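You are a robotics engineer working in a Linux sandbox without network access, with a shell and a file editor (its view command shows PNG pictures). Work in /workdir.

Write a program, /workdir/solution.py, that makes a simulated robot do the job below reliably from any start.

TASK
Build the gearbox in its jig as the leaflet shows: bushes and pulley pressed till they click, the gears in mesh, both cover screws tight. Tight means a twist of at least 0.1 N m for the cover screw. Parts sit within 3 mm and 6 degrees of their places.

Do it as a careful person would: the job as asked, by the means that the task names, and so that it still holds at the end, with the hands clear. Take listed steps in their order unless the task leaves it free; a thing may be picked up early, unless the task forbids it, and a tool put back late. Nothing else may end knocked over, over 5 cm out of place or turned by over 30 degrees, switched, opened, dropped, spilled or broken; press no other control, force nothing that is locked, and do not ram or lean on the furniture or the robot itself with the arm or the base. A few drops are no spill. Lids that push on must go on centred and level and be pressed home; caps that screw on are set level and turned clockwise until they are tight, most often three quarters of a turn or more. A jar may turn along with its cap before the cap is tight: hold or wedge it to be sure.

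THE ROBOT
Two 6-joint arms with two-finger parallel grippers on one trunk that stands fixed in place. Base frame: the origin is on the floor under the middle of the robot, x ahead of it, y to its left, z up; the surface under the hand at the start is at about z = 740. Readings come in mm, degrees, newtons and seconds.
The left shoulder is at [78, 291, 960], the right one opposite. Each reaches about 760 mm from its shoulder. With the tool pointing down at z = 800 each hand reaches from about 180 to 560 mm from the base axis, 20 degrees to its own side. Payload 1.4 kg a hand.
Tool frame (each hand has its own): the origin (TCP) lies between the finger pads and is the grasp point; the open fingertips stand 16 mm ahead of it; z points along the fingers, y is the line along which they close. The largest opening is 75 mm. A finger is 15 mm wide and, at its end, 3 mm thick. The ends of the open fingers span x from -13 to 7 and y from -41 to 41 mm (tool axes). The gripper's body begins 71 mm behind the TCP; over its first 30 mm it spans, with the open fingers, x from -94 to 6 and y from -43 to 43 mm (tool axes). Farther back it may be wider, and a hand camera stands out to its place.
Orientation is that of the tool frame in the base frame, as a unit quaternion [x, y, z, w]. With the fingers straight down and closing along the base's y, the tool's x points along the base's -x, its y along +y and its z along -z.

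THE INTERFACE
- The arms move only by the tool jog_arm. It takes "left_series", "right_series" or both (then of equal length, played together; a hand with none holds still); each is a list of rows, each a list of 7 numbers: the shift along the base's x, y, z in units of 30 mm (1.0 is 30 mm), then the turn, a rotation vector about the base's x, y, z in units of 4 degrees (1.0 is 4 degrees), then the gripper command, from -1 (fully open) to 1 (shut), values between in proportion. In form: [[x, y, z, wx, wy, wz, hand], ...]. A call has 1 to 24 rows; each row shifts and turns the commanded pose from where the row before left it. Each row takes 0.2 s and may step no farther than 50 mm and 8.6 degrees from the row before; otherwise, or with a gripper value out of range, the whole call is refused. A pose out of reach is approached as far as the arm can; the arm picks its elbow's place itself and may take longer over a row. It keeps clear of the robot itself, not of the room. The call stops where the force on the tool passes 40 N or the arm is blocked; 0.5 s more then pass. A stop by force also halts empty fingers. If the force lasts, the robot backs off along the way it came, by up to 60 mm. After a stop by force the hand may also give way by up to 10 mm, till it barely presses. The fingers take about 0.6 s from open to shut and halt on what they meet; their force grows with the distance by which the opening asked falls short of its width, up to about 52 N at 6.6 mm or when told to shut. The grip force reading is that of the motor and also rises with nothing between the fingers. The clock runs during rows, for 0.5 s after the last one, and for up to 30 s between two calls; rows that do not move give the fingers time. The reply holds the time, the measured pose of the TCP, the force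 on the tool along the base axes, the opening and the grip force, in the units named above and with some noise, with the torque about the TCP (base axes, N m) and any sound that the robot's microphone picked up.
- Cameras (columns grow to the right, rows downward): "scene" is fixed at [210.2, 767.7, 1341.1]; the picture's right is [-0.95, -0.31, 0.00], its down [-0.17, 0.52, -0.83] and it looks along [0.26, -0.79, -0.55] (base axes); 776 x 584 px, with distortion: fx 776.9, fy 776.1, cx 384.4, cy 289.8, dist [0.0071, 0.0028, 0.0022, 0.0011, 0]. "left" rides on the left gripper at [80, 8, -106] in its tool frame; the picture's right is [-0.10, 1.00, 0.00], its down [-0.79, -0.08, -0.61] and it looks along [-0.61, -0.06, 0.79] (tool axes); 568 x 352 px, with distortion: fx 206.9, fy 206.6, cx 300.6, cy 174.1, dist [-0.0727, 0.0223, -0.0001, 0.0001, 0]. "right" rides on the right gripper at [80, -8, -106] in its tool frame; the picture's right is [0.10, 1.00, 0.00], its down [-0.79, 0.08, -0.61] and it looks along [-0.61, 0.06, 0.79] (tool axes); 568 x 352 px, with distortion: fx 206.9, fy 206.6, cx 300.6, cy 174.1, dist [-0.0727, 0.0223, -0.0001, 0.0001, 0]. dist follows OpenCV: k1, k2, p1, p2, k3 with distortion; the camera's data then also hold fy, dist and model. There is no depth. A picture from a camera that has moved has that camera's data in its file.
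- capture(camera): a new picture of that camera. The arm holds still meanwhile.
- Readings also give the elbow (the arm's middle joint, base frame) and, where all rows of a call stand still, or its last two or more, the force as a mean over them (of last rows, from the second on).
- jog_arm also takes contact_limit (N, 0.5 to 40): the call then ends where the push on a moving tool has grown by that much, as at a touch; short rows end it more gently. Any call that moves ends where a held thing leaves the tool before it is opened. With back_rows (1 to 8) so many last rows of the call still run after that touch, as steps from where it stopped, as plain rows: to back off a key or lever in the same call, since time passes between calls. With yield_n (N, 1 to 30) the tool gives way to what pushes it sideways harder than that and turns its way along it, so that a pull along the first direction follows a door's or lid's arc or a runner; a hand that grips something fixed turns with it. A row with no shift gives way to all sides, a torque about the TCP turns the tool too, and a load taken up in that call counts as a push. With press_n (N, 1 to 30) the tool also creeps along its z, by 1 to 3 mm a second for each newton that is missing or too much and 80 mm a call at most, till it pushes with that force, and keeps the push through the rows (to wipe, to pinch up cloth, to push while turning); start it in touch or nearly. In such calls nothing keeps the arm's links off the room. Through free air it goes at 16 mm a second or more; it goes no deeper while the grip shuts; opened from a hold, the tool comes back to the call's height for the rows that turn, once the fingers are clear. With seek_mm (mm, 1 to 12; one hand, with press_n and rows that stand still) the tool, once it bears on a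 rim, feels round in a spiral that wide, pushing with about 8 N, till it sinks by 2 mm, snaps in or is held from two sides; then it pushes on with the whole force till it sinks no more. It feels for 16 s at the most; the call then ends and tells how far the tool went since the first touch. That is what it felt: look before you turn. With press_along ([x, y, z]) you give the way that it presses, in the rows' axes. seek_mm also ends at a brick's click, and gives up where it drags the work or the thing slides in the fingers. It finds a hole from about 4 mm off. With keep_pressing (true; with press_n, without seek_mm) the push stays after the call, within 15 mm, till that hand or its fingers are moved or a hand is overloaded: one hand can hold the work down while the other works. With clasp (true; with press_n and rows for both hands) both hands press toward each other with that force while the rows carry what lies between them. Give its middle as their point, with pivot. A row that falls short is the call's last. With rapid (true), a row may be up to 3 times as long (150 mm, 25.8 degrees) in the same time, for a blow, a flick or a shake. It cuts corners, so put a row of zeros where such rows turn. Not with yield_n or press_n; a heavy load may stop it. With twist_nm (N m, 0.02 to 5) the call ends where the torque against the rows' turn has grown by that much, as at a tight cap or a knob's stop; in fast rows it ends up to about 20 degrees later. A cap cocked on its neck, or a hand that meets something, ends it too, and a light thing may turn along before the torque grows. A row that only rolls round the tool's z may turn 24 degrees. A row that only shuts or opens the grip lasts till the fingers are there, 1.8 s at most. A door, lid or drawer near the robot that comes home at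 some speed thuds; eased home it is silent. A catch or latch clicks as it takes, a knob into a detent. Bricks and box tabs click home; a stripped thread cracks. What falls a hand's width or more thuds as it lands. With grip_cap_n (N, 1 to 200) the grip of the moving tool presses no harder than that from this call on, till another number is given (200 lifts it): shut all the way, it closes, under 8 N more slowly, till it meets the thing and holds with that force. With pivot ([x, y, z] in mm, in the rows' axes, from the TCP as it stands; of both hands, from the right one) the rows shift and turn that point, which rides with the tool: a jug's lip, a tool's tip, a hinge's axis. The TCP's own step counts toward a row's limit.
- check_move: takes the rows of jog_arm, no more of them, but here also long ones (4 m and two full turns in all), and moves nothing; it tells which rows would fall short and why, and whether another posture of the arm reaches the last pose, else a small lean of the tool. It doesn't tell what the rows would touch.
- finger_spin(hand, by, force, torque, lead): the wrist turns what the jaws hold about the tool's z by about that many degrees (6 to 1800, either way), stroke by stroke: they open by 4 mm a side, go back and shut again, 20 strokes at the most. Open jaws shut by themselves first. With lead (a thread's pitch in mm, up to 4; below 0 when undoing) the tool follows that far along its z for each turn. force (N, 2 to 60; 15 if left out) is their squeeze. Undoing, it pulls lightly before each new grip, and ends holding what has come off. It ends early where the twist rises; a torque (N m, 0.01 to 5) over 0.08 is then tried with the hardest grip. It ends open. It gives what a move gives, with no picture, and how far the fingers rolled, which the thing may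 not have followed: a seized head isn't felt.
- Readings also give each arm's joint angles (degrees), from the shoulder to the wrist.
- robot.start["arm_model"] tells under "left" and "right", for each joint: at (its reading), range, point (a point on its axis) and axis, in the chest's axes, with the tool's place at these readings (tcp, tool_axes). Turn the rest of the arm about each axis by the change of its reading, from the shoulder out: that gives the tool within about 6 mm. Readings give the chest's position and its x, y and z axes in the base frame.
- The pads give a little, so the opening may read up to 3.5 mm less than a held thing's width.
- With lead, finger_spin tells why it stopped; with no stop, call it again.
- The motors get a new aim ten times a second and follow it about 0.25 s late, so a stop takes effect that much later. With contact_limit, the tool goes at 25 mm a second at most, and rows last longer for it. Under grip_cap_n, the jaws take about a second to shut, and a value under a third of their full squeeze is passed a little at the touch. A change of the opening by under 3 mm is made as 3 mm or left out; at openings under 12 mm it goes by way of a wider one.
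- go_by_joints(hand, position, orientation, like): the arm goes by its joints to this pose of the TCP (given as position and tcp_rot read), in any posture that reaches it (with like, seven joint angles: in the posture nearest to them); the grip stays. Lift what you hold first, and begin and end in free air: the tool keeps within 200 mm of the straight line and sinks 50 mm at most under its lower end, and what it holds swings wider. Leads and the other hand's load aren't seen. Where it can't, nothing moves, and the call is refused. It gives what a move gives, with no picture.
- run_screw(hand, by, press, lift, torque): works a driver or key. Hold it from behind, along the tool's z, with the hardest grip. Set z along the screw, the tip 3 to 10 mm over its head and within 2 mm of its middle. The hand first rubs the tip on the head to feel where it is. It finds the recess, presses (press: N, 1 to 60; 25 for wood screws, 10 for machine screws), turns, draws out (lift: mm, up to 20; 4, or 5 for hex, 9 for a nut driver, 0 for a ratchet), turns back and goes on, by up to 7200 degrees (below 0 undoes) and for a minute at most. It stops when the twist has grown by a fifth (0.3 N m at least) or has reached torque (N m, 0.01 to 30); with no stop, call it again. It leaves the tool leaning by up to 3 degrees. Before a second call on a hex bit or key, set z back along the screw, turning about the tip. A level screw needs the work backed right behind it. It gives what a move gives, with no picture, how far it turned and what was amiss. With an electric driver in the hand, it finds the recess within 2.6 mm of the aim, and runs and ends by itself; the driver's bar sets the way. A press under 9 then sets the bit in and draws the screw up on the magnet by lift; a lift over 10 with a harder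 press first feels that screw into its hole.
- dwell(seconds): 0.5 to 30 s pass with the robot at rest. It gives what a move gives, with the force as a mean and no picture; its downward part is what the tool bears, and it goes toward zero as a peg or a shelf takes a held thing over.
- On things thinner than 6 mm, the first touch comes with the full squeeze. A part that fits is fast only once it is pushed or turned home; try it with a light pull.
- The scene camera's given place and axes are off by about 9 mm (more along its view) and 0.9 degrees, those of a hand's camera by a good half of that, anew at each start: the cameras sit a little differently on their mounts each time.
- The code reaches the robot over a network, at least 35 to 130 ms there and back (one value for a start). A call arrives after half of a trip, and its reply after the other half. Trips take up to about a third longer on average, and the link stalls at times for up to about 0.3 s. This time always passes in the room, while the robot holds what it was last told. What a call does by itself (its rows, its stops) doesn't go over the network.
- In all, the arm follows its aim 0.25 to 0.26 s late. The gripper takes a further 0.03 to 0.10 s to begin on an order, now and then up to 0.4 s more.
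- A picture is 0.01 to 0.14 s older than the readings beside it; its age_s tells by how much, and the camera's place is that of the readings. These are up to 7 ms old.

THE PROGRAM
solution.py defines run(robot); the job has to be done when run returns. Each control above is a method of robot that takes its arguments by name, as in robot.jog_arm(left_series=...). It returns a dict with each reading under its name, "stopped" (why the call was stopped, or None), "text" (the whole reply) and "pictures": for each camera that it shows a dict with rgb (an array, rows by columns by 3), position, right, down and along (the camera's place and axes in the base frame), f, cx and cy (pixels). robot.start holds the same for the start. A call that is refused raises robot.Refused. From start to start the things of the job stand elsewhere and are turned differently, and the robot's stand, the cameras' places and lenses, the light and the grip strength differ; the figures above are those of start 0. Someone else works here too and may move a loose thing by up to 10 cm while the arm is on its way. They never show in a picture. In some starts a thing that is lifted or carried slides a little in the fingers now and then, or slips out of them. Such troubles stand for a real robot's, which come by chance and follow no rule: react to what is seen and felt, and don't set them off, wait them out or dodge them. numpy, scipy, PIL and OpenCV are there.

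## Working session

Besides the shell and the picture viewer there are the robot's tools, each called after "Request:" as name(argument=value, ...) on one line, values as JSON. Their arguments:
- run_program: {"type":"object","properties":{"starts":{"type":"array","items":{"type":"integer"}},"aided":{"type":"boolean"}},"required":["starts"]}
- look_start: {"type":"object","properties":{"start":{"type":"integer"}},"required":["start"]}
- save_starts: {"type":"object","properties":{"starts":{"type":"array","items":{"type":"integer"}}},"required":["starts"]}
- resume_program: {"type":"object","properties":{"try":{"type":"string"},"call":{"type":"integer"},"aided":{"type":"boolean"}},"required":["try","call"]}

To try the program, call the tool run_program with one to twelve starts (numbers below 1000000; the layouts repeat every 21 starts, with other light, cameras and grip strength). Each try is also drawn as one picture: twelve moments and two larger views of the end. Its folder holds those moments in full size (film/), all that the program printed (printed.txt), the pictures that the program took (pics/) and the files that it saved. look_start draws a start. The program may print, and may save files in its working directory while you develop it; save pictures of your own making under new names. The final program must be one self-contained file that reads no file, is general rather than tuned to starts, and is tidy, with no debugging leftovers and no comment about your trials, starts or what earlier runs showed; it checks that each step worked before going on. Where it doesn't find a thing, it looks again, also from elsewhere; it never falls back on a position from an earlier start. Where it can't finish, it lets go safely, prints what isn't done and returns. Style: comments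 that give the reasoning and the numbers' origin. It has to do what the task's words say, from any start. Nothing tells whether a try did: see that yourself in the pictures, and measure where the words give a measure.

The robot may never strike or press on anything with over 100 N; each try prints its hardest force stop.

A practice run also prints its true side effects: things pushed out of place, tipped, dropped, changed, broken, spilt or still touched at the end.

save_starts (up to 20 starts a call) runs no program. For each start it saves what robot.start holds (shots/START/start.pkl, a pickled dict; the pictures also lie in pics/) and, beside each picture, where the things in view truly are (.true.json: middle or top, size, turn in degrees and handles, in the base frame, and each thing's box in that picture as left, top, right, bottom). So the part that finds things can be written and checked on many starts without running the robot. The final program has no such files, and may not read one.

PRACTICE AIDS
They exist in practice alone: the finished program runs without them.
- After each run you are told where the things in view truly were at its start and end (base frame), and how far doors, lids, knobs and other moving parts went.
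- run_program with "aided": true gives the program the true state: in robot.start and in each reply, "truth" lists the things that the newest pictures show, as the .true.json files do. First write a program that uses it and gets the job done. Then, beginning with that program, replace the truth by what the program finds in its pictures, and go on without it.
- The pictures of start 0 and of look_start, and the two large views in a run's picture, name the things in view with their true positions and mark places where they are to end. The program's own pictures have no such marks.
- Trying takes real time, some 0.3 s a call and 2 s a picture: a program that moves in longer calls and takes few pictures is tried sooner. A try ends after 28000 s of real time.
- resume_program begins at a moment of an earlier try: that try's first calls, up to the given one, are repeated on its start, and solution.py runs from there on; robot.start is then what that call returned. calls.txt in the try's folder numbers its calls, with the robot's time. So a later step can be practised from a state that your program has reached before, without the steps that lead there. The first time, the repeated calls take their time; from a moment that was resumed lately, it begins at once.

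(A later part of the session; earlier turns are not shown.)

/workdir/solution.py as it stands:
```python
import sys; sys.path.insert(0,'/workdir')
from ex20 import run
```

Request:
run_program(starts=[100,101,3,5], aided=true)

```text
start 100: the program ran to its end; ended at 902 s after 481 calls; force stops 0; side effects: none; picture: runs/038_start100/film.png
truly, at the start (base frame, mm): gearbox case middle [429.0, 146.0, 753.0], turned -93.0 degrees; stepped shaft middle [430.0, -260.0, 774.0], turned -90.0 degrees; short shaft middle [465.0, -260.0, 767.0], turned -90.0 degrees; black shaft middle [500.0, -260.0, 777.0], turned -90.0 degrees; brass pinion middle [479.0, -91.0, 753.0], turned 139.0 degrees; cream double gear middle [460.0, 18.0, 753.0], turned 153.0 degrees; gear spacer middle [461.0, -326.0, 744.0], turned -29.0 degrees; blue gear middle [488.0, -178.0, 748.0], turned 45.0 degrees; gearbox cover middle [537.0, 167.0, 751.0], turned -88.0 degrees; flanged bush middle [703.0, -64.0, 747.0], turned -115.0 degrees; flanged bush middle [544.0, -310.0, 747.0], turned -32.0 degrees; flanged bush middle [424.0, -42.0, 747.0], turned 48.0 degrees; cover screw middle [356.0, -132.0, 742.0], turned 165.0 degrees; cover screw middle [656.0, 19.0, 744.0], turned -39.0 degrees; red pulley middle [689.0, 157.0, 747.0], turned 72.0 degrees; long socket screw middle [434.0, -372.0, 806.0], turned -90.0 degrees
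truly, at the end (base frame, mm): gearbox case middle [590.0, -60.0, 763.0], turned -90.0 degrees; stepped shaft middle [430.0, -260.0, 774.0], turned -90.0 degrees; short shaft middle [465.0, -260.0, 767.0], turned -90.0 degrees; black shaft middle [500.0, -260.0, 777.0], turned -90.0 degrees; brass pinion middle [479.0, -91.0, 753.0], turned 139.0 degrees; cream double gear middle [460.0, 18.0, 753.0], turned 153.0 degrees; gear spacer middle [461.0, -326.0, 744.0], turned -29.0 degrees; blue gear middle [488.0, -178.0, 748.0], turned 45.0 degrees; gearbox cover middle [537.0, 167.0, 751.0], turned -88.0 degrees; flanged bush middle [418.0, 226.0, 747.0], turned -95.0 degrees; flanged bush middle [590.0, -60.0, 762.0], turned 93.0 degrees; flanged bush middle [590.0, -28.0, 759.0], turned 33.0 degrees; cover screw middle [356.0, -132.0, 742.0], turned 165.0 degrees; cover screw middle [387.0, 16.0, 744.0], turned 129.0 degrees; red pulley middle [689.0, 157.0, 747.0], turned 72.0 degrees; red cross screwdriver middle [649.0, -210.0, 797.0], turned -90.0 degrees
EXC

start 101: the program ran to its end; ended at 457 s after 279 calls; force stops 1, the hardest at 40 N; side effects: none; picture: runs/038_start101/film.png
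truly, at the start (base frame, mm): gearbox case middle [314.0, 151.0, 753.0], turned -90.0 degrees; stepped shaft middle [330.0, -260.0, 774.0], turned -90.0 degrees; short shaft middle [365.0, -260.0, 767.0], turned -90.0 degrees; black shaft middle [400.0, -260.0, 777.0], turned -90.0 degrees; brass pinion middle [342.0, -75.0, 753.0], turned 143.0 degrees; cream double gear middle [333.0, -164.0, 753.0], turned -133.0 degrees; gear spacer middle [408.0, -171.0, 744.0], turned 63.0 degrees; blue gear middle [577.0, -47.0, 748.0], turned -101.0 degrees; gearbox cover middle [408.0, 142.0, 751.0], turned -86.0 degrees; flanged bush middle [494.0, 123.0, 747.0], turned -28.0 degrees; flanged bush middle [400.0, -299.0, 747.0], turned -127.0 degrees; flanged bush middle [371.0, -337.0, 747.0], turned -92.0 degrees; cover screw middle [470.0, -223.0, 744.0], turned 165.0 degrees; cover screw middle [547.0, -308.0, 744.0], turned 38.0 degrees; red pulley middle [617.0, 157.0, 747.0], turned 8.0 degrees; long socket screw middle [334.0, -372.0, 806.0], turned -90.0 degrees
truly, at the end (base frame, mm): gearbox case middle [490.0, -60.0, 763.0], turned -90.0 degrees; stepped shaft middle [330.0, -260.0, 774.0], turned -90.0 degrees; short shaft middle [365.0, -260.0, 767.0], turned -90.0 degrees; black shaft middle [400.0, -260.0, 777.0], turned -90.0 degrees; brass pinion middle [342.0, -75.0, 753.0], turned 143.0 degrees; cream double gear middle [333.0, -164.0, 753.0], turned -133.0 degrees; gear spacer middle [408.0, -171.0, 744.0], turned 63.0 degrees; blue gear middle [577.0, -47.0, 748.0], turned -101.0 degrees; gearbox cover middle [408.0, 142.0, 751.0], turned -86.0 degrees; flanged bush middle [490.0, -92.0, 759.0], turned -123.0 degrees; flanged bush middle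 [490.0, -28.0, 759.0], turned -114.0 degrees; flanged bush middle [490.0, -60.0, 759.0], turned 38.0 degrees; cover screw middle [470.0, -223.0, 744.0], turned 165.0 degrees; cover screw middle [547.0, -308.0, 744.0], turned 38.0 degrees; red pulley middle [617.0, 157.0, 747.0], turned 8.0 degrees; red cross screwdriver middle [549.0, -210.0, 797.0], turned -90.0 degrees

start 3: the program ran to its end; ended at 628 s after 385 calls; force stops 0; side effects: none; picture: runs/038_start3/film.png
truly, at the start (base frame, mm): gearbox case middle [338.0, 267.0, 753.0], turned -95.0 degrees; stepped shaft middle [380.0, -110.0, 774.0], turned -90.0 degrees; short shaft middle [415.0, -110.0, 767.0], turned -90.0 degrees; black shaft middle [450.0, -110.0, 777.0], turned -90.0 degrees; brass pinion middle [428.0, 127.0, 753.0], turned 134.0 degrees; cream double gear middle [425.0, -6.0, 753.0], turned 172.0 degrees; gear spacer middle [450.0, -161.0, 744.0], turned -114.0 degrees; blue gear middle [338.0, 30.0, 748.0], turned 31.0 degrees; gearbox cover middle [475.0, 293.0, 751.0], turned -162.0 degrees; flanged bush middle [533.0, -41.0, 747.0], turned -174.0 degrees; flanged bush middle [610.0, 15.0, 747.0], turned -142.0 degrees; flanged bush middle [633.0, 137.0, 747.0], turned -65.0 degrees; cover screw middle [336.0, 158.0, 744.0], turned 125.0 degrees; cover screw middle [550.0, -172.0, 744.0], turned -163.0 degrees; red pulley middle [603.0, 277.0, 747.0], turned -39.0 degrees; slide table middle [376.0, -440.0, 761.0], turned -90.0 degrees
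truly, at the end (base frame, mm): gearbox case middle [540.0, 90.0, 763.0], turned -90.0 degrees; stepped shaft middle [380.0, -110.0, 774.0], turned -90.0 degrees; short shaft middle [415.0, -110.0, 767.0], turned -90.0 degrees; black shaft middle [450.0, -110.0, 777.0], turned -90.0 degrees; brass pinion middle [428.0, 127.0, 753.0], turned 134.0 degrees; cream double gear middle [425.0, -6.0, 753.0], turned 172.0 degrees; gear spacer middle [450.0, -161.0, 744.0], turned -114.0 degrees; blue gear middle [338.0, 30.0, 748.0], turned 31.0 degrees; gearbox cover middle [475.0, 293.0, 751.0], turned -162.0 degrees; flanged bush middle [540.0, 58.0, 759.0], turned 98.0 degrees; flanged bush middle [540.0, 122.0, 759.0], turned -107.0 degrees; flanged bush middle [540.0, 90.0, 759.0], turned -62.0 degrees; cover screw middle [336.0, 158.0, 744.0], turned 125.0 degrees; cover screw middle [550.0, -172.0, 744.0], turned -163.0 degrees; red cross screwdriver middle [600.0, -59.0, 797.0], turned -90.0 degrees; leaflet middle [764.0, 62.0, 873.0], turned -89.0 degrees

start 5: the program ran to its end; ended at 476 s after 298 calls; force stops 0; side effects: none; picture: runs/038_start5/film.png
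truly, at the start (base frame, mm): gearbox case middle [299.0, 173.0, 753.0], turned -99.0 degrees; stepped shaft middle [330.0, -210.0, 774.0], turned -90.0 degrees; short shaft middle [365.0, -210.0, 767.0], turned -90.0 degrees; black shaft middle [400.0, -210.0, 777.0], turned -90.0 degrees; brass pinion middle [411.0, -154.0, 753.0], turned -152.0 degrees; cream double gear middle [325.0, -18.0, 753.0], turned -36.0 degrees; gear spacer middle [300.0, 55.0, 744.0], turned -13.0 degrees; blue gear middle [570.0, 63.0, 748.0], turned -134.0 degrees; gearbox cover middle [499.0, 211.0, 751.0], turned -11.0 degrees; flanged bush middle [357.0, -121.0, 747.0], turned 122.0 degrees; flanged bush middle [366.0, 234.0, 747.0], turned -150.0 degrees; flanged bush middle [539.0, -267.0, 747.0], turned 53.0 degrees; cover screw middle [490.0, -157.0, 744.0], turned 147.0 degrees; cover screw middle [290.0, -124.0, 744.0], turned -165.0 degrees; red pulley middle [568.0, -49.0, 747.0], turned -54.0 degrees; blue hex key middle [426.0, -322.0, 797.0], turned -90.0 degrees
truly, at the end (base frame, mm): gearbox case middle [490.0, -10.0, 763.0], turned -90.0 degrees; stepped shaft middle [330.0, -210.0, 774.0], turned -90.0 degrees; short shaft middle [365.0, -210.0, 767.0], turned -90.0 degrees; black shaft middle [400.0, -210.0, 777.0], turned -90.0 degrees; brass pinion middle [411.0, -154.0, 753.0], turned -152.0 degrees; cream double gear middle [325.0, -18.0, 753.0], turned -36.0 degrees; gear spacer middle [300.0, 55.0, 744.0], turned -13.0 degrees; blue gear middle [570.0, 63.0, 748.0], turned -134.0 degrees; gearbox cover middle [499.0, 211.0, 751.0], turned -11.0 degrees; flanged bush middle [490.0, -42.0, 759.0], turned 98.0 degrees; flanged bush middle [490.0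, 22.0, 759.0], turned -159.0 degrees; flanged bush middle [490.0, -10.0, 759.0], turned 55.0 degrees; cover screw middle [490.0, -157.0, 744.0], turned 147.0 degrees; cover screw middle [290.0, -124.0, 744.0], turned -165.0 degrees; red pulley middle [389.0, 5.0, 747.0], turned -41.0 degrees; red cross screwdriver middle [549.0, -160.0, 797.0], turned -90.0 degrees
```

```bash
cd /workdir && cp final_036.py solution.py; for s in 100 101 3 5; do echo "#### $s"; grep -E '^(=====|LOST|FAILED|SPOIL|spoilt|found in|found again|down|END|  !!)' runs/038_start$s/log.txt | grep -v -E 'heard: (snap|.*thud)$' | sed -E 's/room([0-9.]+) least/r\1 l/g; s/ cpu[0-9]+//; s/tilt None//' | cut -c1-135; done
```

```text
#### 100
===== screw r y14 p50 at[663.  18. 755.] r5.9 l1.0 -> r y59 p50 at[395.  13. 755.] r6.0 l0.3 #47 t81
===== case r y-3 p30 at[431.  80. 767.] r16.2 l0.5 -> r y0 p30 at[ 596. -126.  777.] r9.2 l0.3 #73 t146
down 0 0.7 [-1.2 -0.4 -1.1]
===== bush r y41 p50 at[707. -69. 764.] r4.8 l2.9 -> r y50 p50 at[420.  98. 764.] r15.2 l0.2 #101 t182
===== bush r y50 p35 at[422. 100. 763.] r12.6 l0.2 -> r y20 p35 at[595. -31. 775.] r6.3 l0.4 #126 t216
SPOIL lay [601.4 -41.5 758. ]
FAILED there is no clear way for the right arm #147 t267
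===== aside bush r y60 p35 at[423. 220. 763.] r12.2 l1.6 #147 t267
===== bush r y34 p35 at[430. -46. 763.] r12.6 l0.2 -> r y20 p35 at[595. -31. 775.] r6.3 l0.4 #159 t282
down 1.7 [-1.  -0.8  0.5]
  !! 192 heard: snap 
===== bush r y-96 p40 at[ 555. -306.  763.] r1.4 l2.1 -> r y9 p40 at[594. -62. 775.] r6.5 l0.3 #194 t327
SPOIL stand
spoilt true [590. -60. 762.] tilt 55 yaw 93.0 | err [-6. -3.  3.] lean 0.0
LOST the bush was spoilt #219 t363
FAILED not to be found: bush #304 t531
FAILED not to be found: bush #382 t693
FAILED not to be found: bush #460 t854
END calls 481 pics 188 t 901.9
#### 101
===== case r y91 p25 at[320. 133. 767.] r16.1 l0.4 -> r y90 p25 at[498. -78. 777.] r15.8 l0.7 #49 t85
down 0 0.2 [-2.8  0.3 -1.8]
===== bush l y-23 p25 at[499. 109. 764.] r12.4 l0.2 -> l y-40 p25 at[495. -41. 776.] r6.4 l0.3 #78 t147
SPOIL lay [495.7 -55.  758. ]
FAILED there is no clear way for the left arm #98 t200
===== aside bush l y-59 p25 at[321.   3. 764.] r12.2 l0.3 #98 t200
===== bush r y-4 p40 at[ 403. -314.  763.] r1.5 l0.4 -> r y9 p40 at[492. -44. 775.] r6.5 l0.2 #109 t214
down 1.6 [-1.5 -1.7  1.1]
  !! 145 heard: snap 
===== bush r y-93 p45 at[ 379. -345.  762.] r1.9 l2.2 -> r y9 p45 at[491. -76. 774.] r5.6 l5.7 #147 t266
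SPOIL stand
spoilt true [497. -56. 765.] tilt 0 yaw 11.0 | err [-1. -0.  0.] lean 0.0
LOST the bush was spoilt #172 t307
found in case [ 7.   4.3 18. ] 0.0 true [497. -56. 765.] tilt 0 yaw 11.0 | err [-0.   0.3  0. ] lean 0.0
===== bush r y0 p30 at[501. -70. 782.] r7.9 l0.3 -> r y30 p30 at[494. -77. 776.] r6.5 l0.2 #179 t315
down 1.6 [-2.1 -0.2  2.1]
  !! 208 heard: snap 
===== bush r y59 p25 at[321.  -2. 764.] r12.4 l0.2 -> r y20 p25 at[ 495. -107.  776.] r6.4 l0.2 #210 t355
SPOIL lay [323.    0.5 740. ]
FAILED there is no clear way for the right arm #228 t398
===== aside bush r y60 p25 at[322.  -2. 763.] r12.0 l0.2 #228 t398
===== bush r y79 p25 at[322.  -3. 764.] r12.4 l0.3 -> r y20 p25 at[ 495. -107.  776.] r6.4 l0.2 #236 t407
down 1.6 [-1.2  0.1  2. ]
  !! 277 heard: snap stopped in row 5 (right hand): the force on the tool passed its limit at 40 N (the readings are from after the
END calls 279 pics 88 t 457.0
#### 3
===== case l y-95 p20 at[346. 268. 768.] r16.0 l1.0 -> l y-90 p20 at[548.  92. 778.] r16.0 l1.0 #49 t94
down 0 0.1 [ 0.8 -0.5  0.9]
===== bush l y-13 p35 at[636. 137. 763.] r12.6 l0.4 -> l y-10 p35 at[542. 121. 775.] r6.6 l0.2 #77 t163
SPOIL lay [550.5 108.5 758. ]
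FAILED there is no clear way for the left arm #99 t211
===== aside bush l y10 p35 at[395. 373. 761.] r10.5 l0.4 #99 t211
===== bush l y-45 p35 at[614.  18. 763.] r8.1 l1.0 -> l y-10 p35 at[542. 121. 775.] r6.6 l0.2 #109 t225
down 1.5 [-1.  -0.1  0.4]
  !! 136 heard: snap 
===== bush l y-36 p35 at[537. -39. 763.] r12.6 l0.3 -> l y-10 p35 at[542.  90. 775.] r6.6 l0.2 #138 t265
LOST the bush is no longer where it was #140 t268
found again bush [541.  -41.6 740. ] true [ 595. -108.  747.] tilt 90 yaw -71.0 | err [-0.6  0.1  0. ] lean 90.0
===== bush r y16 p40 at[ 590. -113.  759.] r4.3 l0.2 -> r y59 p40 at[412.  64. 759.] r8.4 l0.2 #147 t283
===== bush l y-120 p-38 at[413.  66. 759.] r5.4 l0.8 -> l y-59 p52 at[337. 249. 757.] r8.2 l1.3 #173 t326
LOST the bush is no longer where it was #176 t336
found again bush [421.7  81.3 740. ] true [411.  77. 747.] tilt 90 yaw -30.0 | err [0.3 0.5 0. ] lean 90.0
===== bush l y-116 p-38 at[414.  67. 759.] r6.8 l3.9 -> l y-59 p52 at[337. 249. 757.] r8.2 l1.3 #183 t346
LOST the bush is no longer where it was #185 t351
found again bush [421.9  82.7 740. ] true [411.  77. 747.] tilt 90 yaw -30.0 | err [0.4 0.1 0. ] lean 90.0
===== bush l y-121 p-38 at[413.  67. 759.] r4.0 l6.8 -> l y-59 p52 at[337. 249. 757.] r8.2 l1.3 #191 t360
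LOST the bush is no longer where it was #193 t365
found again bush [422.6  82.  740. ] true [411.  77. 747.] tilt 90 yaw -30.0 | err [-0.3  0.1  0. ] lean 90.0
===== bush l y10 p25 at[399. 373. 764.] r12.4 l0.3 -> l y-30 p25 at[545.  91. 776.] r6.4 l0.2 #199 t374
SPOIL stand
spoilt true [547.  86. 765.] tilt 0 yaw -81.0 | err [-1.   1.1  0. ] lean 0.0
LOST the bush was spoilt #218 t398
found in case [ 7.1 -4.3 18. ] 0.0 true [547.  86. 765.] tilt 0 yaw -81.0 | err [ 0.1 -0.3  0. ] lean 0.0
===== bush l y-30 p35 at[550.  87. 781.] r3.9 l0.2 -> l y-10 p35 at[542.  90. 775.] r6.6 l0.2 #226 t410
down 1.3 [0.3 0.6 2. ]
  !! 252 heard: snap 
===== bush l y-24 p10 at[417.  77. 759.] r8.0 l0.2 -> l y0 p10 at[341. 300. 759.] r8.0 l0.4 #254 t452
===== bush l y-90 p-38 at[342. 290. 759.] r8.1 l0.6 -> l y0 p52 at[406. 374. 757.] r8.2 l0.7 #271 t474
===== bush l y10 p25 at[414. 373. 764.] r12.4 l0.3 -> l y-30 p25 at[545.  59. 776.] r6.4 l0.3 #292 t504
SPOIL lay [402.5 374.  740. ]
spoilt true [400. 372. 747.] tilt 90 yaw 75.0 | err [-5.6  2.7  4.6] lean 51.7
LOST the bush was spoilt #310 t529
found again bush [402.5 374.  740. ] true [400. 372. 747.] tilt 90 yaw 75.0 | err [-0.3  0.4  0. ] lean 90.0
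===== bush l y-14 p10 at[409. 371. 759.] r8.0 l0.2 -> l y59 p10 at[343. 299. 759.] r8.0 l0.5 #316 t538
===== bush l y59 p-40 at[347. 307. 759.] r8.0 l0.7 -> l y-10 p50 at[391. 376. 757.] r8.2 l0.8 #333 t561
===== bush l y-10 p25 at[399. 375. 764.] r12.4 l0.3 -> l y-30 p25 at[545.  59. 776.] r6.4 l0.3 #354 t588
down 1.5 [-1.   0.  -0.3]
  !! 383 heard: snap 
END calls 385 pics 141 t 628.0
#### 5
===== pulley r y27 p30 at[564. -33. 758.] r6.7 l0.4 -> r y40 p30 at[386.  20. 758.] r6.7 l0.2 #51 t91
===== case r y80 p30 at[297. 187. 767.] r16.2 l0.3 -> r y90 p30 at[489.   4. 777.] r11.5 l0.7 #70 t140
down 0 0.4 [-1.2  0.4 -2.2]
===== bush l y-53 p25 at[ 354. -100.  764.] r12.4 l0.2 -> l y-30 p25 at[486.  41. 776.] r6.4 l0.2 #98 t171
SPOIL lay [490.5  27.5 758. ]
FAILED there is no clear way for the left arm #117 t223
===== aside bush l y-40 p25 at[356. 131. 764.] r13.0 l0.3 #117 t223
===== bush l y-20 p25 at[361. 253. 764.] r12.4 l0.4 -> l y-30 p25 at[486.  41. 776.] r6.4 l0.2 #126 t234
down 2.3 [-1.2  1.5 -1.1]
  !! 161 heard: snap 
===== bush r y-10 p25 at[ 534. -248.  764.] r12.4 l0.2 -> r y30 p25 at[486.   6. 776.] r6.4 l0.3 #163 t278
SPOIL stand
spoilt true [497. -10. 765.] tilt 0 yaw 95.0 | err [-1.  -0.7  0. ] lean 0.0
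LOST the bush was spoilt #189 t311
found in case [ 7.1 -0.1 18. ] 0.0 true [497. -10. 765.] tilt 0 yaw 95.0 | err [ 0.1 -0.1  0. ] lean 0.0
===== bush l y0 p30 at[492.   8. 782.] r7.8 l0.4 -> l y-40 p30 at[486.  11. 776.] r6.5 l0.2 #197 t323
down 2.0 [0.  0.9 0.2]
  !! 227 heard: snap 
===== bush r y49 p25 at[357. 125. 764.] r12.4 l0.2 -> r y30 p25 at[486. -25. 776.] r6.4 l0.2 #229 t365
SPOIL lay [359. 128. 740.]
FAILED there is no clear way for the right arm #250 t418
===== aside bush r y50 p25 at[357. 125. 764.] r12.4 l0.2 #250 t418
===== bush r y70 p25 at[358. 125. 764.] r12.4 l0.3 -> r y30 p25 at[486. -25. 776.] r6.4 l0.2 #258 t428
down 0.9 [-1.1 -0.6  0.1]
  !! 296 heard: snap 
END calls 298 pics 95 t 476.0
```

```bash
cd /workdir && ls && wc -l src/* && cmp solution.py final_036.py && echo same
```

```text
__pycache__
aid.py
ba.py
bad0.pkl
bad1.pkl
bs.py
build.py
cal1.py
cal2.py
cal3.py
cal4.py
cal5.py
cal6.py
cal7.py
cal8.py
cal9.py
cal_0.pkl
cal_1.pkl
cal_19.pkl
cal_5.pkl
camclear.py
camclear2.py
cmpcol.py
collect.py
crop.py
d0.txt
d1.txt
d2.txt
data0.py
data1.py
data2.py
data3.py
data4.py
dev.py
dev_run.py
devlib.py
drv.py
drv2.py
drv3.py
dry.py
e1.py
e2.py
e3.py
e4.py
ed.py
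ex1.py
ex10.py
ex11.py
ex12.py
ex13.py
ex14.py
ex15.py
ex16.py
ex17.py
ex18.py
ex19.py
ex2.py
ex20.py
ex3.py
ex4.py
ex5.py
ex6.py
ex7.py
ex8.py
ex9.py
fake.py
final_036.py
fing.py
fingers.pkl
fit_finger.py
fitbox.py
jj.py
jumps.py
kin0.py
labels.pkl
lag.py
lay.py
lay2.py
m0.py
m1.py
m2.py
m3.py
m4.py
mc0.txt
mc1.txt
mc_move.py
mont.py
near.py
old_colours.py
pics
pl1.py
pl2.py
pl3.py
pl4.py
plot.py
poses0.pkl
poses1.pkl
res_035_start10.pkl
res_035_start11.pkl
res_035_start13.pkl
res_035_start15.pkl
res_035_start16.pkl
res_035_start17.pkl
res_035_start2.pkl
res_035_start20.pkl
res_035_start3.pkl
res_035_start7.pkl
res_035_start8.pkl
res_035_start9.pkl
res_037_start100.pkl
res_037_start101.pkl
resurvey.py
runs
samples.pkl
scr.py
seat.py
sh.py
sh2.py
shots
show.py
solution.py
src
src_bak_033
src_bak_035
src_bak_036
src_bak_037
src_bak_ctx10
src_bak_ctx14
src_bak_ctx6
src_bak_ctx8
start0
startviews.pkl
strokes.py
t.py
t10.py
t11.py
t7.py
t8.py
t9.py
t_find.py
t_leaf.py
t_ok.py
t_ok2.py
t_ok3.py
t_slide.py
t_swivel.py
tries.py
v
views.py
yawlog.py
      6 src/0_head.py
      0 src/__pycache__
     99 src/a_base.py
     65 src/b_kin.py
    131 src/c_shapes.py
     45 src/d_colours.py
    323 src/e_vision.py
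    157 src/f_world.py
    266 src/g_arm.py
    251 src/h_cell.py
    156 src/i_survey.py
    257 src/j_plan.py
    331 src/k_hands.py
    277 src/l_job.py
   2364 totalwc: src/__pycache__: Is a directory
```

```bash
cd /workdir && cat src/k_hands.py
```

```text
from j_plan import *
# ---------------------------------------------------------------- taking, holding and putting down

# Where to try a part that misses its hole, in mm outward along the camera's view and across it. The chamfers
# catch it from a millimetre off. The camera judges distance worst, and a part that bears down slides outward.
SEARCH = np.array([(-0.4, 0), (-1.6, 0), (0.8, 0), (-2.8, 0), (-0.6, 1.2), (-0.6, -1.2), (2.1, 0), (-4, 0), (-2.2, 1.2),
                   (-2.2, -1.2), (1, 1.3), (1, -1.3), (3.5, 0), (-5.3, 0), (-0.6, 2.4), (-0.6, -2.4)])


class Hands(Survey):
    """Takes parts and brings them to where they are wanted."""

    def locate(self, part, view, known, doubt=0.0):
        """Refine where a part lies, from a new view; with a `doubt` in mm, search that far first. A view at
        a flat angle says little about the distance, which then stays near that of the pose `known`."""
        sighting, before = [(view, self.scene(view))], part.T
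        if len(Edges(view, [part], sighting[0][1], 1.5)) < 0.35 * len(Edges(view, [part], [self.fixtures["bench"], part], 1.5)):
            self.tell("hidden", part.name)
            return
        share, seen = self.fit_outline(part, sighting, doubt, known, 0.5 if view.matched else 0.9), part.T
        self.tell("locate", part.name, round(share, 2), step_between(before, part.T), view.matched)
        if doubt and lean(seen) > 45:
            # From afar the head of a lying part is easily taken for its foot.
            part.T = upright(*part.centre, 180) @ shifted(seen, -part.centre)
            if self.fit_outline(part, sighting, doubt) > max(share + 0.05, MATCH):
                raise Failed(f"the {part.name} lies the other way round")
        # A bright screw on a light bench shows less of its outline than the other parts.
        there = share > MATCH - 0.1 * (part.name == "screw")
        part.T = seen if there else before
        if not there:
            raise Lost(part, "is no longer where it was")

    def take(self, part, stop):
        arm = stop.arm
        self.make_room(arm)
        part.T = stop.part_T
        target = lambda height=0.0: shifted(part.T @ stop.grip.approach, height * UP)
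        # The camera looks 34 degrees flatter than the fingers point: under 20 degrees, a look from above comes first.
        sight = unit(stop.T[:3, :3] @ ((0, 0, 12) - arm.calibration.mount[:3, 3]))
        if part.name not in RACK and (stop.hidden or sight[2] > -0.33):
            view = self.peer(part.centre, 150, 70, arm=arm)
            if view:
                self.locate(part, view, part.T, 6)
        known = part.T
        self.travel(arm, target(stop.rise), stop.opening)
        for height in (7, 0):
            view = self.look(arm)
            if part.name not in RACK:
                self.locate(part, view, known, 6 if height else 0)
            arm.line(target(height), 40 if height else 12, learn=0.5)
        arm.settle(target(), 1.2, 0.8)
        # A nearly stretched arm sticks and overshoots.
        arm.settle(target(), 2.5, 2, 5)
        self.look(arm)
        self.tell("at grasp", step_between(arm.T, target()))
        if norm(arm.at - target()[:3, 3]) > 3.5:
            raise Failed(f"the hand does not get to the {part.name}")
        arm.jog([], 0, rest=7)
        self.tell("opening", arm.opening, stop.grip.width)
        if not -3.5 < arm.opening - stop.grip.width < 1.5:
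            raise Lost(part, "is not between the fingers")
        nominal = inverse(stop.grip.T)
        stood = target() @ nominal
        arm.held, arm.held_at = part, nominal
        self.look(arm)
        # The pads centre the part and square it to them; in their plane it stays as it stood.
        arm.carry(part, nudged(nominal, step_between(nominal, inverse(arm.T) @ stood) * [1, 0, 1, 0, 1, 0]))
        arm.line(shifted(arm.T, stop.rise * UP), 30, learn=0.5)
        self.check_hold(arm)

    def check_hold(self, arm):
        """See how the held part sits in the fingers; it may have slid down between the pads."""
        part, arm.held_at = arm.held, arm.taken_at
        if arm.opening < 2.5:
            raise arm.loss()
        view = self.look(arm)
        sighting = [(view, self.scene(view))]
        if part.name in RACK:
            # A shaft that slides along itself changes its outline only at the ends.
            ends = [level_edges_match(part, *sighting[0], arm.T @ arm.taken_at, -slide) for slide in range(-1, 15)]
            if max(ends) > max(0.5, max(ends[:3]) + 0.2):
                self.tell("SLID", np.argmax(ends) - 1, max(ends), max(ends[:3]))
                arm.has_slid(np.argmax(ends) - 1)
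            arm.place(arm.T)
        fit = lambda: fit_thing(part, sighting, spread_of(arm.T, (0.6, 0.3, 0.6), (0.3, 0.7, 0.3), part.at - apply(arm.T, (0, 0, 10))))
        share = fit()
        arm.held_at = inverse(arm.T) @ part.T
        self.tell("in hand", part.name, round(share, 2), step_between(arm.taken_at, arm.held_at), arm.opening, self.truth(part))
        if share < 0.5:
            part.T = arm.T @ arm.taken_at
            seek_thing(part, sighting, np.outer(np.arange(0, 9, 0.6), -UP), range(-16, 17, 2), arm.T[:3, 1])
            other = fit()
            self.tell("slid?", round(other, 2), step_between(arm.taken_at, inverse(arm.T) @ part.T))
            if other > max(0.6, share + 0.25):
                arm.carry(part, inverse(arm.T) @ part.T)
        arm.place(arm.T)

    def hold_over(self, place):
        self.travel(place.arm, shifted(place.part_T @ inverse(place.arm.held_at), place.rise * UP))
        self.check_hold(place.arm)

    def carry(self, part, pick, place):
        """Take a part at one stop and hold it above the other."""
        self.tell("=====", part.name, self.describe(pick), "->", self.describe(place))
        part.attempts.append((pick.arm, pick.T))
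        self.take(part, pick)
        self.hold_over(place)

    def hover(self, arm, goal, height, within=0.5):
        """Hold the part `height` above the pose `goal`, by sight."""
        self.lower(arm, goal, height, 30, learn=0.5)
        self.check_hold(arm)
        arm.settle(shifted(goal @ inverse(arm.held_at), height * UP), within)
        self.tell("hover", step_between(arm.held.T, shifted(goal, height * UP)))

    def lower(self, arm, goal, height, speed=12, **options):
        """Send the held part straight to `height` above `goal`; gives the height that it got to."""
        arm.line(shifted(goal @ inverse(arm.held_at), height * UP), speed, **options)
        return arm.held.at[2] - goal[2, 3]

    def thread(self, arm, goal, mouth, force, tries=None):
        """Start the held part into its hole, or onto its shaft, which it meets `mouth` mm above `goal`.

        The arm is too soft to slide a part about, so it sets it down, bears on it to let the chamfers
        guide it, and lifts it to try again a little aside. Gives the goal as it was found."""
        across = unit(arm.T[:3, 1] * (1, 1, 0))
        outward = np.cross(across, UP)
        outward *= np.sign(outward @ (arm.at - BASES[arm.side]))
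        for number, aside in enumerate(SEARCH[:tries] @ [outward, across]):
            aim = shifted(goal, aside)
            if number % 4 == 0:
                self.hover(arm, aim, mouth + 3)
            else:
                self.lower(arm, aim, mouth + 3, learn=0.2)
                arm.settle(shifted(aim @ inverse(arm.held_at), (mouth + 2.5) * UP), 0.6, 1.2, 2)
            height = self.lower(arm, aim, mouth - 4.5, 10)
            self.tell("try", number, aside[:2], arm.held.at - goal[:3, 3])
            if height > mouth + 4.5:
                # It meets the rim that early only if it has slid down between the pads.
                self.tell("SLID by touch", height - mouth)
                arm.has_slid(height - mouth)
                height = mouth
            for _ in range(2):
                if height > mouth - 3.2:
                    arm.push(force / 2, arm.held_at[:3, 3], 2)
                    height = arm.held.at[2] - goal[2, 3]
                    self.tell("  pushed", arm.held.at - goal[:3, 3], arm.force)
            if height < mouth - 3.2:
                return shifted(goal, (arm.held.at - goal[:3, 3]) * [0.5, 0.5, 0])
            self.lower(arm, aim, mouth + 3, 20)
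        raise Failed(f"the {arm.held.name} would not go in")

    def let_go(self, arm, at, rise):
        """Open a little, leaving the part at the pose `at`, and go straight up."""
        arm.held.T = at
        arm.carry(None)
        arm.jog([], arm.opening + 8, rest=5)
        arm.line(shifted(arm.T, rise * UP), 30, learn=0.3)

    def set_down(self, place):
        """Leave the held part on the bench, or a shaft in the rack."""
        arm, part = place.arm, place.arm.held
        if part.name in RACK:
            self.thread(arm, place.part_T, RACK[part.name][1], 4)
        else:
            self.hover(arm, place.part_T, 4, 1.0)
        self.lower(arm, place.part_T, -1.5)
        self.let_go(arm, place.part_T, place.rise)

    def put_aside(self, arm):
        """Free a hand of the part that it holds."""
        part, grip = arm.held, Grip(inverse(arm.held_at), arm.opening, 0)
        planner, part.lift = Planner(self, part), Part(part.name, part.T).lift
        for rest in [pose(self.jig + RACK[part.name][0])] if part.name in RACK else planner.rests():
            place = cheapest(planner.stops(arm, grip, rest, part.lift))
            if place and place.room > 5:
                self.tell("===== aside", part.name, self.describe(place))
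                self.hold_over(place)
                return self.set_down(place)
        raise Failed(f"there is no place to put the {part.name} down")

    def free_hands(self):
        """After a mishap: put down what is held, and let go of anything that was being grasped."""
        for arm in self.arms.values():
            if arm.held:
                self.put_aside(arm)
            elif arm.grip == 1 and arm.opening > 2:
                arm.set_opening(arm.opening + 8)
            if arm.at[2] < TABLE + 130:
                self.look(arm)
                self.back_out(arm)

    def rake(self, part):
        """Drag a part that no hand can take into the open, with the driver's tip in its bore, and put the driver back."""
        driver = next((other for other in self.parts if other.name == "driver"), None)
        if not driver or part.name in RACK or part.name == "screw" or part.fallen:
            raise Failed(f"no hand can take the {part.name}")
        pick, place, drag = Planner(self, part).raking(driver, part.at)
        arm = pick.arm
        self.tell("===== rake", part.name, drag)
        self.carry(driver, pick, place)
        self.locate(part, self.look(arm), part.T, 6)
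        hook = pose(part.at, place.part_T[:3, :3])
        self.hover(arm, hook, part.high[2] + 4, 1.0)
        # The tip slides on the bench: from any higher it would topple a bush.
        height = self.lower(arm, hook, -2)
        self.lower(arm, shifted(hook, drag), min(height, 3) - 2, 15)
        self.tell("hooked", height, arm.held.at - hook[:3, 3] - drag)
        part.T = shifted(part.T, drag)
        self.lower(arm, arm.held.T, place.rise, 25)
        self.put_aside(arm)
        driver.attempts.clear()

    def bring(self, part, goal, rise):
        """Carry a part to `rise` mm above `goal`, by way of a rest if need be. Gives the stop there."""
        for _ in range(5):
            # A bush that has fallen over is first stood up on the bench.
            aim = next(Planner(self, Part(part.name, goal)).rests(), goal) if part.fallen else goal
            pick, place, final = Planner(self, part).first_leg(aim, rise)
            if not pick:
                self.rake(part)
                continue
            self.carry(part, pick, place)
            if final and aim is goal:
                return place
            self.set_down(place)
            part.attempts.pop()
        raise Failed(f"the {part.name} gets no nearer to its place")

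    def press_home(self, arm, part, opening):
        """Press on a part's top with the fingertips till the snap is heard. The kit's push fits take up to 25 N
        and begin to hold a millimetre above their seats."""
        R = arm.T[:3, :3]
        corner = min(((4, 0, 13), (-3.8, 0, 13)), key=lambda corner: R[2] @ corner)
        on_top = pose(part.at + (part.high[2] + 1 + 3) * UP - R @ corner, R)
        for forces in ((24, 32), (30, 36), (36, 36)):
            arm.line(shifted(on_top, 7 * UP), 30, learn=0.3)
            if "snap" in arm.heard:
                break
            arm.set_opening(opening)
            self.look(arm)
            arm.settle(shifted(on_top, 4 * UP), 0.8, 1.5)
            arm.line(shifted(on_top, -3 * UP), 12)
            self.tell("on top", step_between(on_top, arm.T), arm.force)
            for force in forces:
                if "snap" not in arm.heard and norm((arm.at - on_top[:3, 3])[:2]) < 4.5:
                    arm.push(force, corner, 5, and_back=True)
                    self.tell("press", force, step_between(on_top, arm.T), arm.force, arm.heard)
        arm.line(shifted(on_top, 14 * UP), 30, learn=0.3)
        if "snap" not in arm.heard:
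            # A bush that has missed its hole may now be anywhere in the case.
            raise Lost(part, "did not click") if part.name == "bush" else Failed(f"the {part.name} did not click")

    def find_again(self):
        """Look for the parts that are not where they were: near there first, then over the whole bench."""
        near = np.r_[self.missing[0].at[:2], TABLE]
        self.keep_off = [Thing("part", [box((-130, 130), (-130, 130), (0, 27), UNKNOWN)], pose(near))]
        views = [view for view in (self.peer(near, 240, 70), self.peer(near, 200, 50)) if view]
        # On its way a part may have pushed others aside.
        for other in [other for other in self.parts if other.at[2] < TABLE + 3 and norm(other.at - near) < 200]:
            seen, before = [(view, self.things + view.hands) for view in views], other.T
            gone = sum(len(Edges(view, [other], scene, 1.5)) for view, scene in seen) > 40 and self.fit_outline(other, seen, 4) < 0.3
            other.T = before
            if gone:
                self.tell("  neighbour gone", other.name, self.truth(other))
                self.parts.remove(other)
                self.missing.append(other)
        known, (low, high) = len(self.parts), self.jig[:2] + OUR_SIDE
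        try:
            wanted = self.find_in(views, [part.name for part in self.missing], np.maximum(near[:2] - 160, low), np.minimum(near[:2] + 160, high))
            if wanted:
                self.find_parts(wanted)
        finally:
            for part in self.parts[known:]:
                old = next(other for other in self.missing if other.name == part.name)
                self.missing.remove(old)
                # A grasp that has failed will fail again if the part has not moved.
                part.attempts = old.attempts if norm(part.centre - old.centre) < 15 else []
                self.tell("found again", part.name, near, self.truth(part))
        self.keep_off = []

    def find_in_rack(self, part):
        """A shaft, or the driver, that slips from the fingers as it is drawn out falls back into its hole."""
        home = pose(self.jig + RACK[part.name][0])
        for aside in (0, 50, -50):
            part.T = home
            view = self.peer(part.centre, 170, 30, heading(home[:3, 3]) + aside)
            if view and fit_thing(part, [(view, self.scene(view))], spread_of(shift=(0.7, 0.7, 1), turns=(1, 1, 0))) > MATCH:
                part.T = home
                return True
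        return False

    def find_in_case(self, part):
        """A bush that is lost over the case sits in its hole, or else stands or lies on the floor beside it."""
        inside, floor = np.array([26, 58]), self.jig[2] + 18
        if part.at[2] < TABLE + 10 or (np.abs(part.at - self.jig)[:2] > inside + 20).any():
            return False
        target, others = np.r_[part.at[:2], floor], [other for other in self.parts if other is not part and other.name != "case"]
        self.parts.remove(part)
        try:
            views = [view for view in (self.peer(target, 130, 85, bearing) for bearing in (0, 70, -70)) if view]
            masks = {view: view.open_to(others + view.hands) for view in views}
            found = views and self.search(part.name, Chart(self.jig[:2] - inside, self.jig[:2] + inside), masks, floor)
        finally:
            self.parts.append(part)
        if found:
            part.T = found[0].T
            self.tell("found in case", part.at - self.jig, lean(part.T), self.truth(part))
        return bool(found)

    def find_near(self, part):
        """Look for a lost part where it may have come to rest above the bench."""
        return self.find_in_rack(part) if part.name in RACK else part.name == "bush" and self.find_in_case(part)

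    def persist(self, work, *arguments):
        """Do some work, and try it again after putting right what went wrong."""
        trouble = None
        for _ in range(7):
            try:
                if trouble:
                    self.free_hands()
                if isinstance(trouble, Lost) and not self.find_near(trouble.part):
                    self.parts.remove(trouble.part)
                    self.missing.append(trouble.part)
                if self.missing:
                    self.find_again()
                return work(*arguments)
            except Failed as failure:
                trouble = failure
                self.tell("LOST" if isinstance(trouble, Lost) else "FAILED", trouble)
        raise trouble
```

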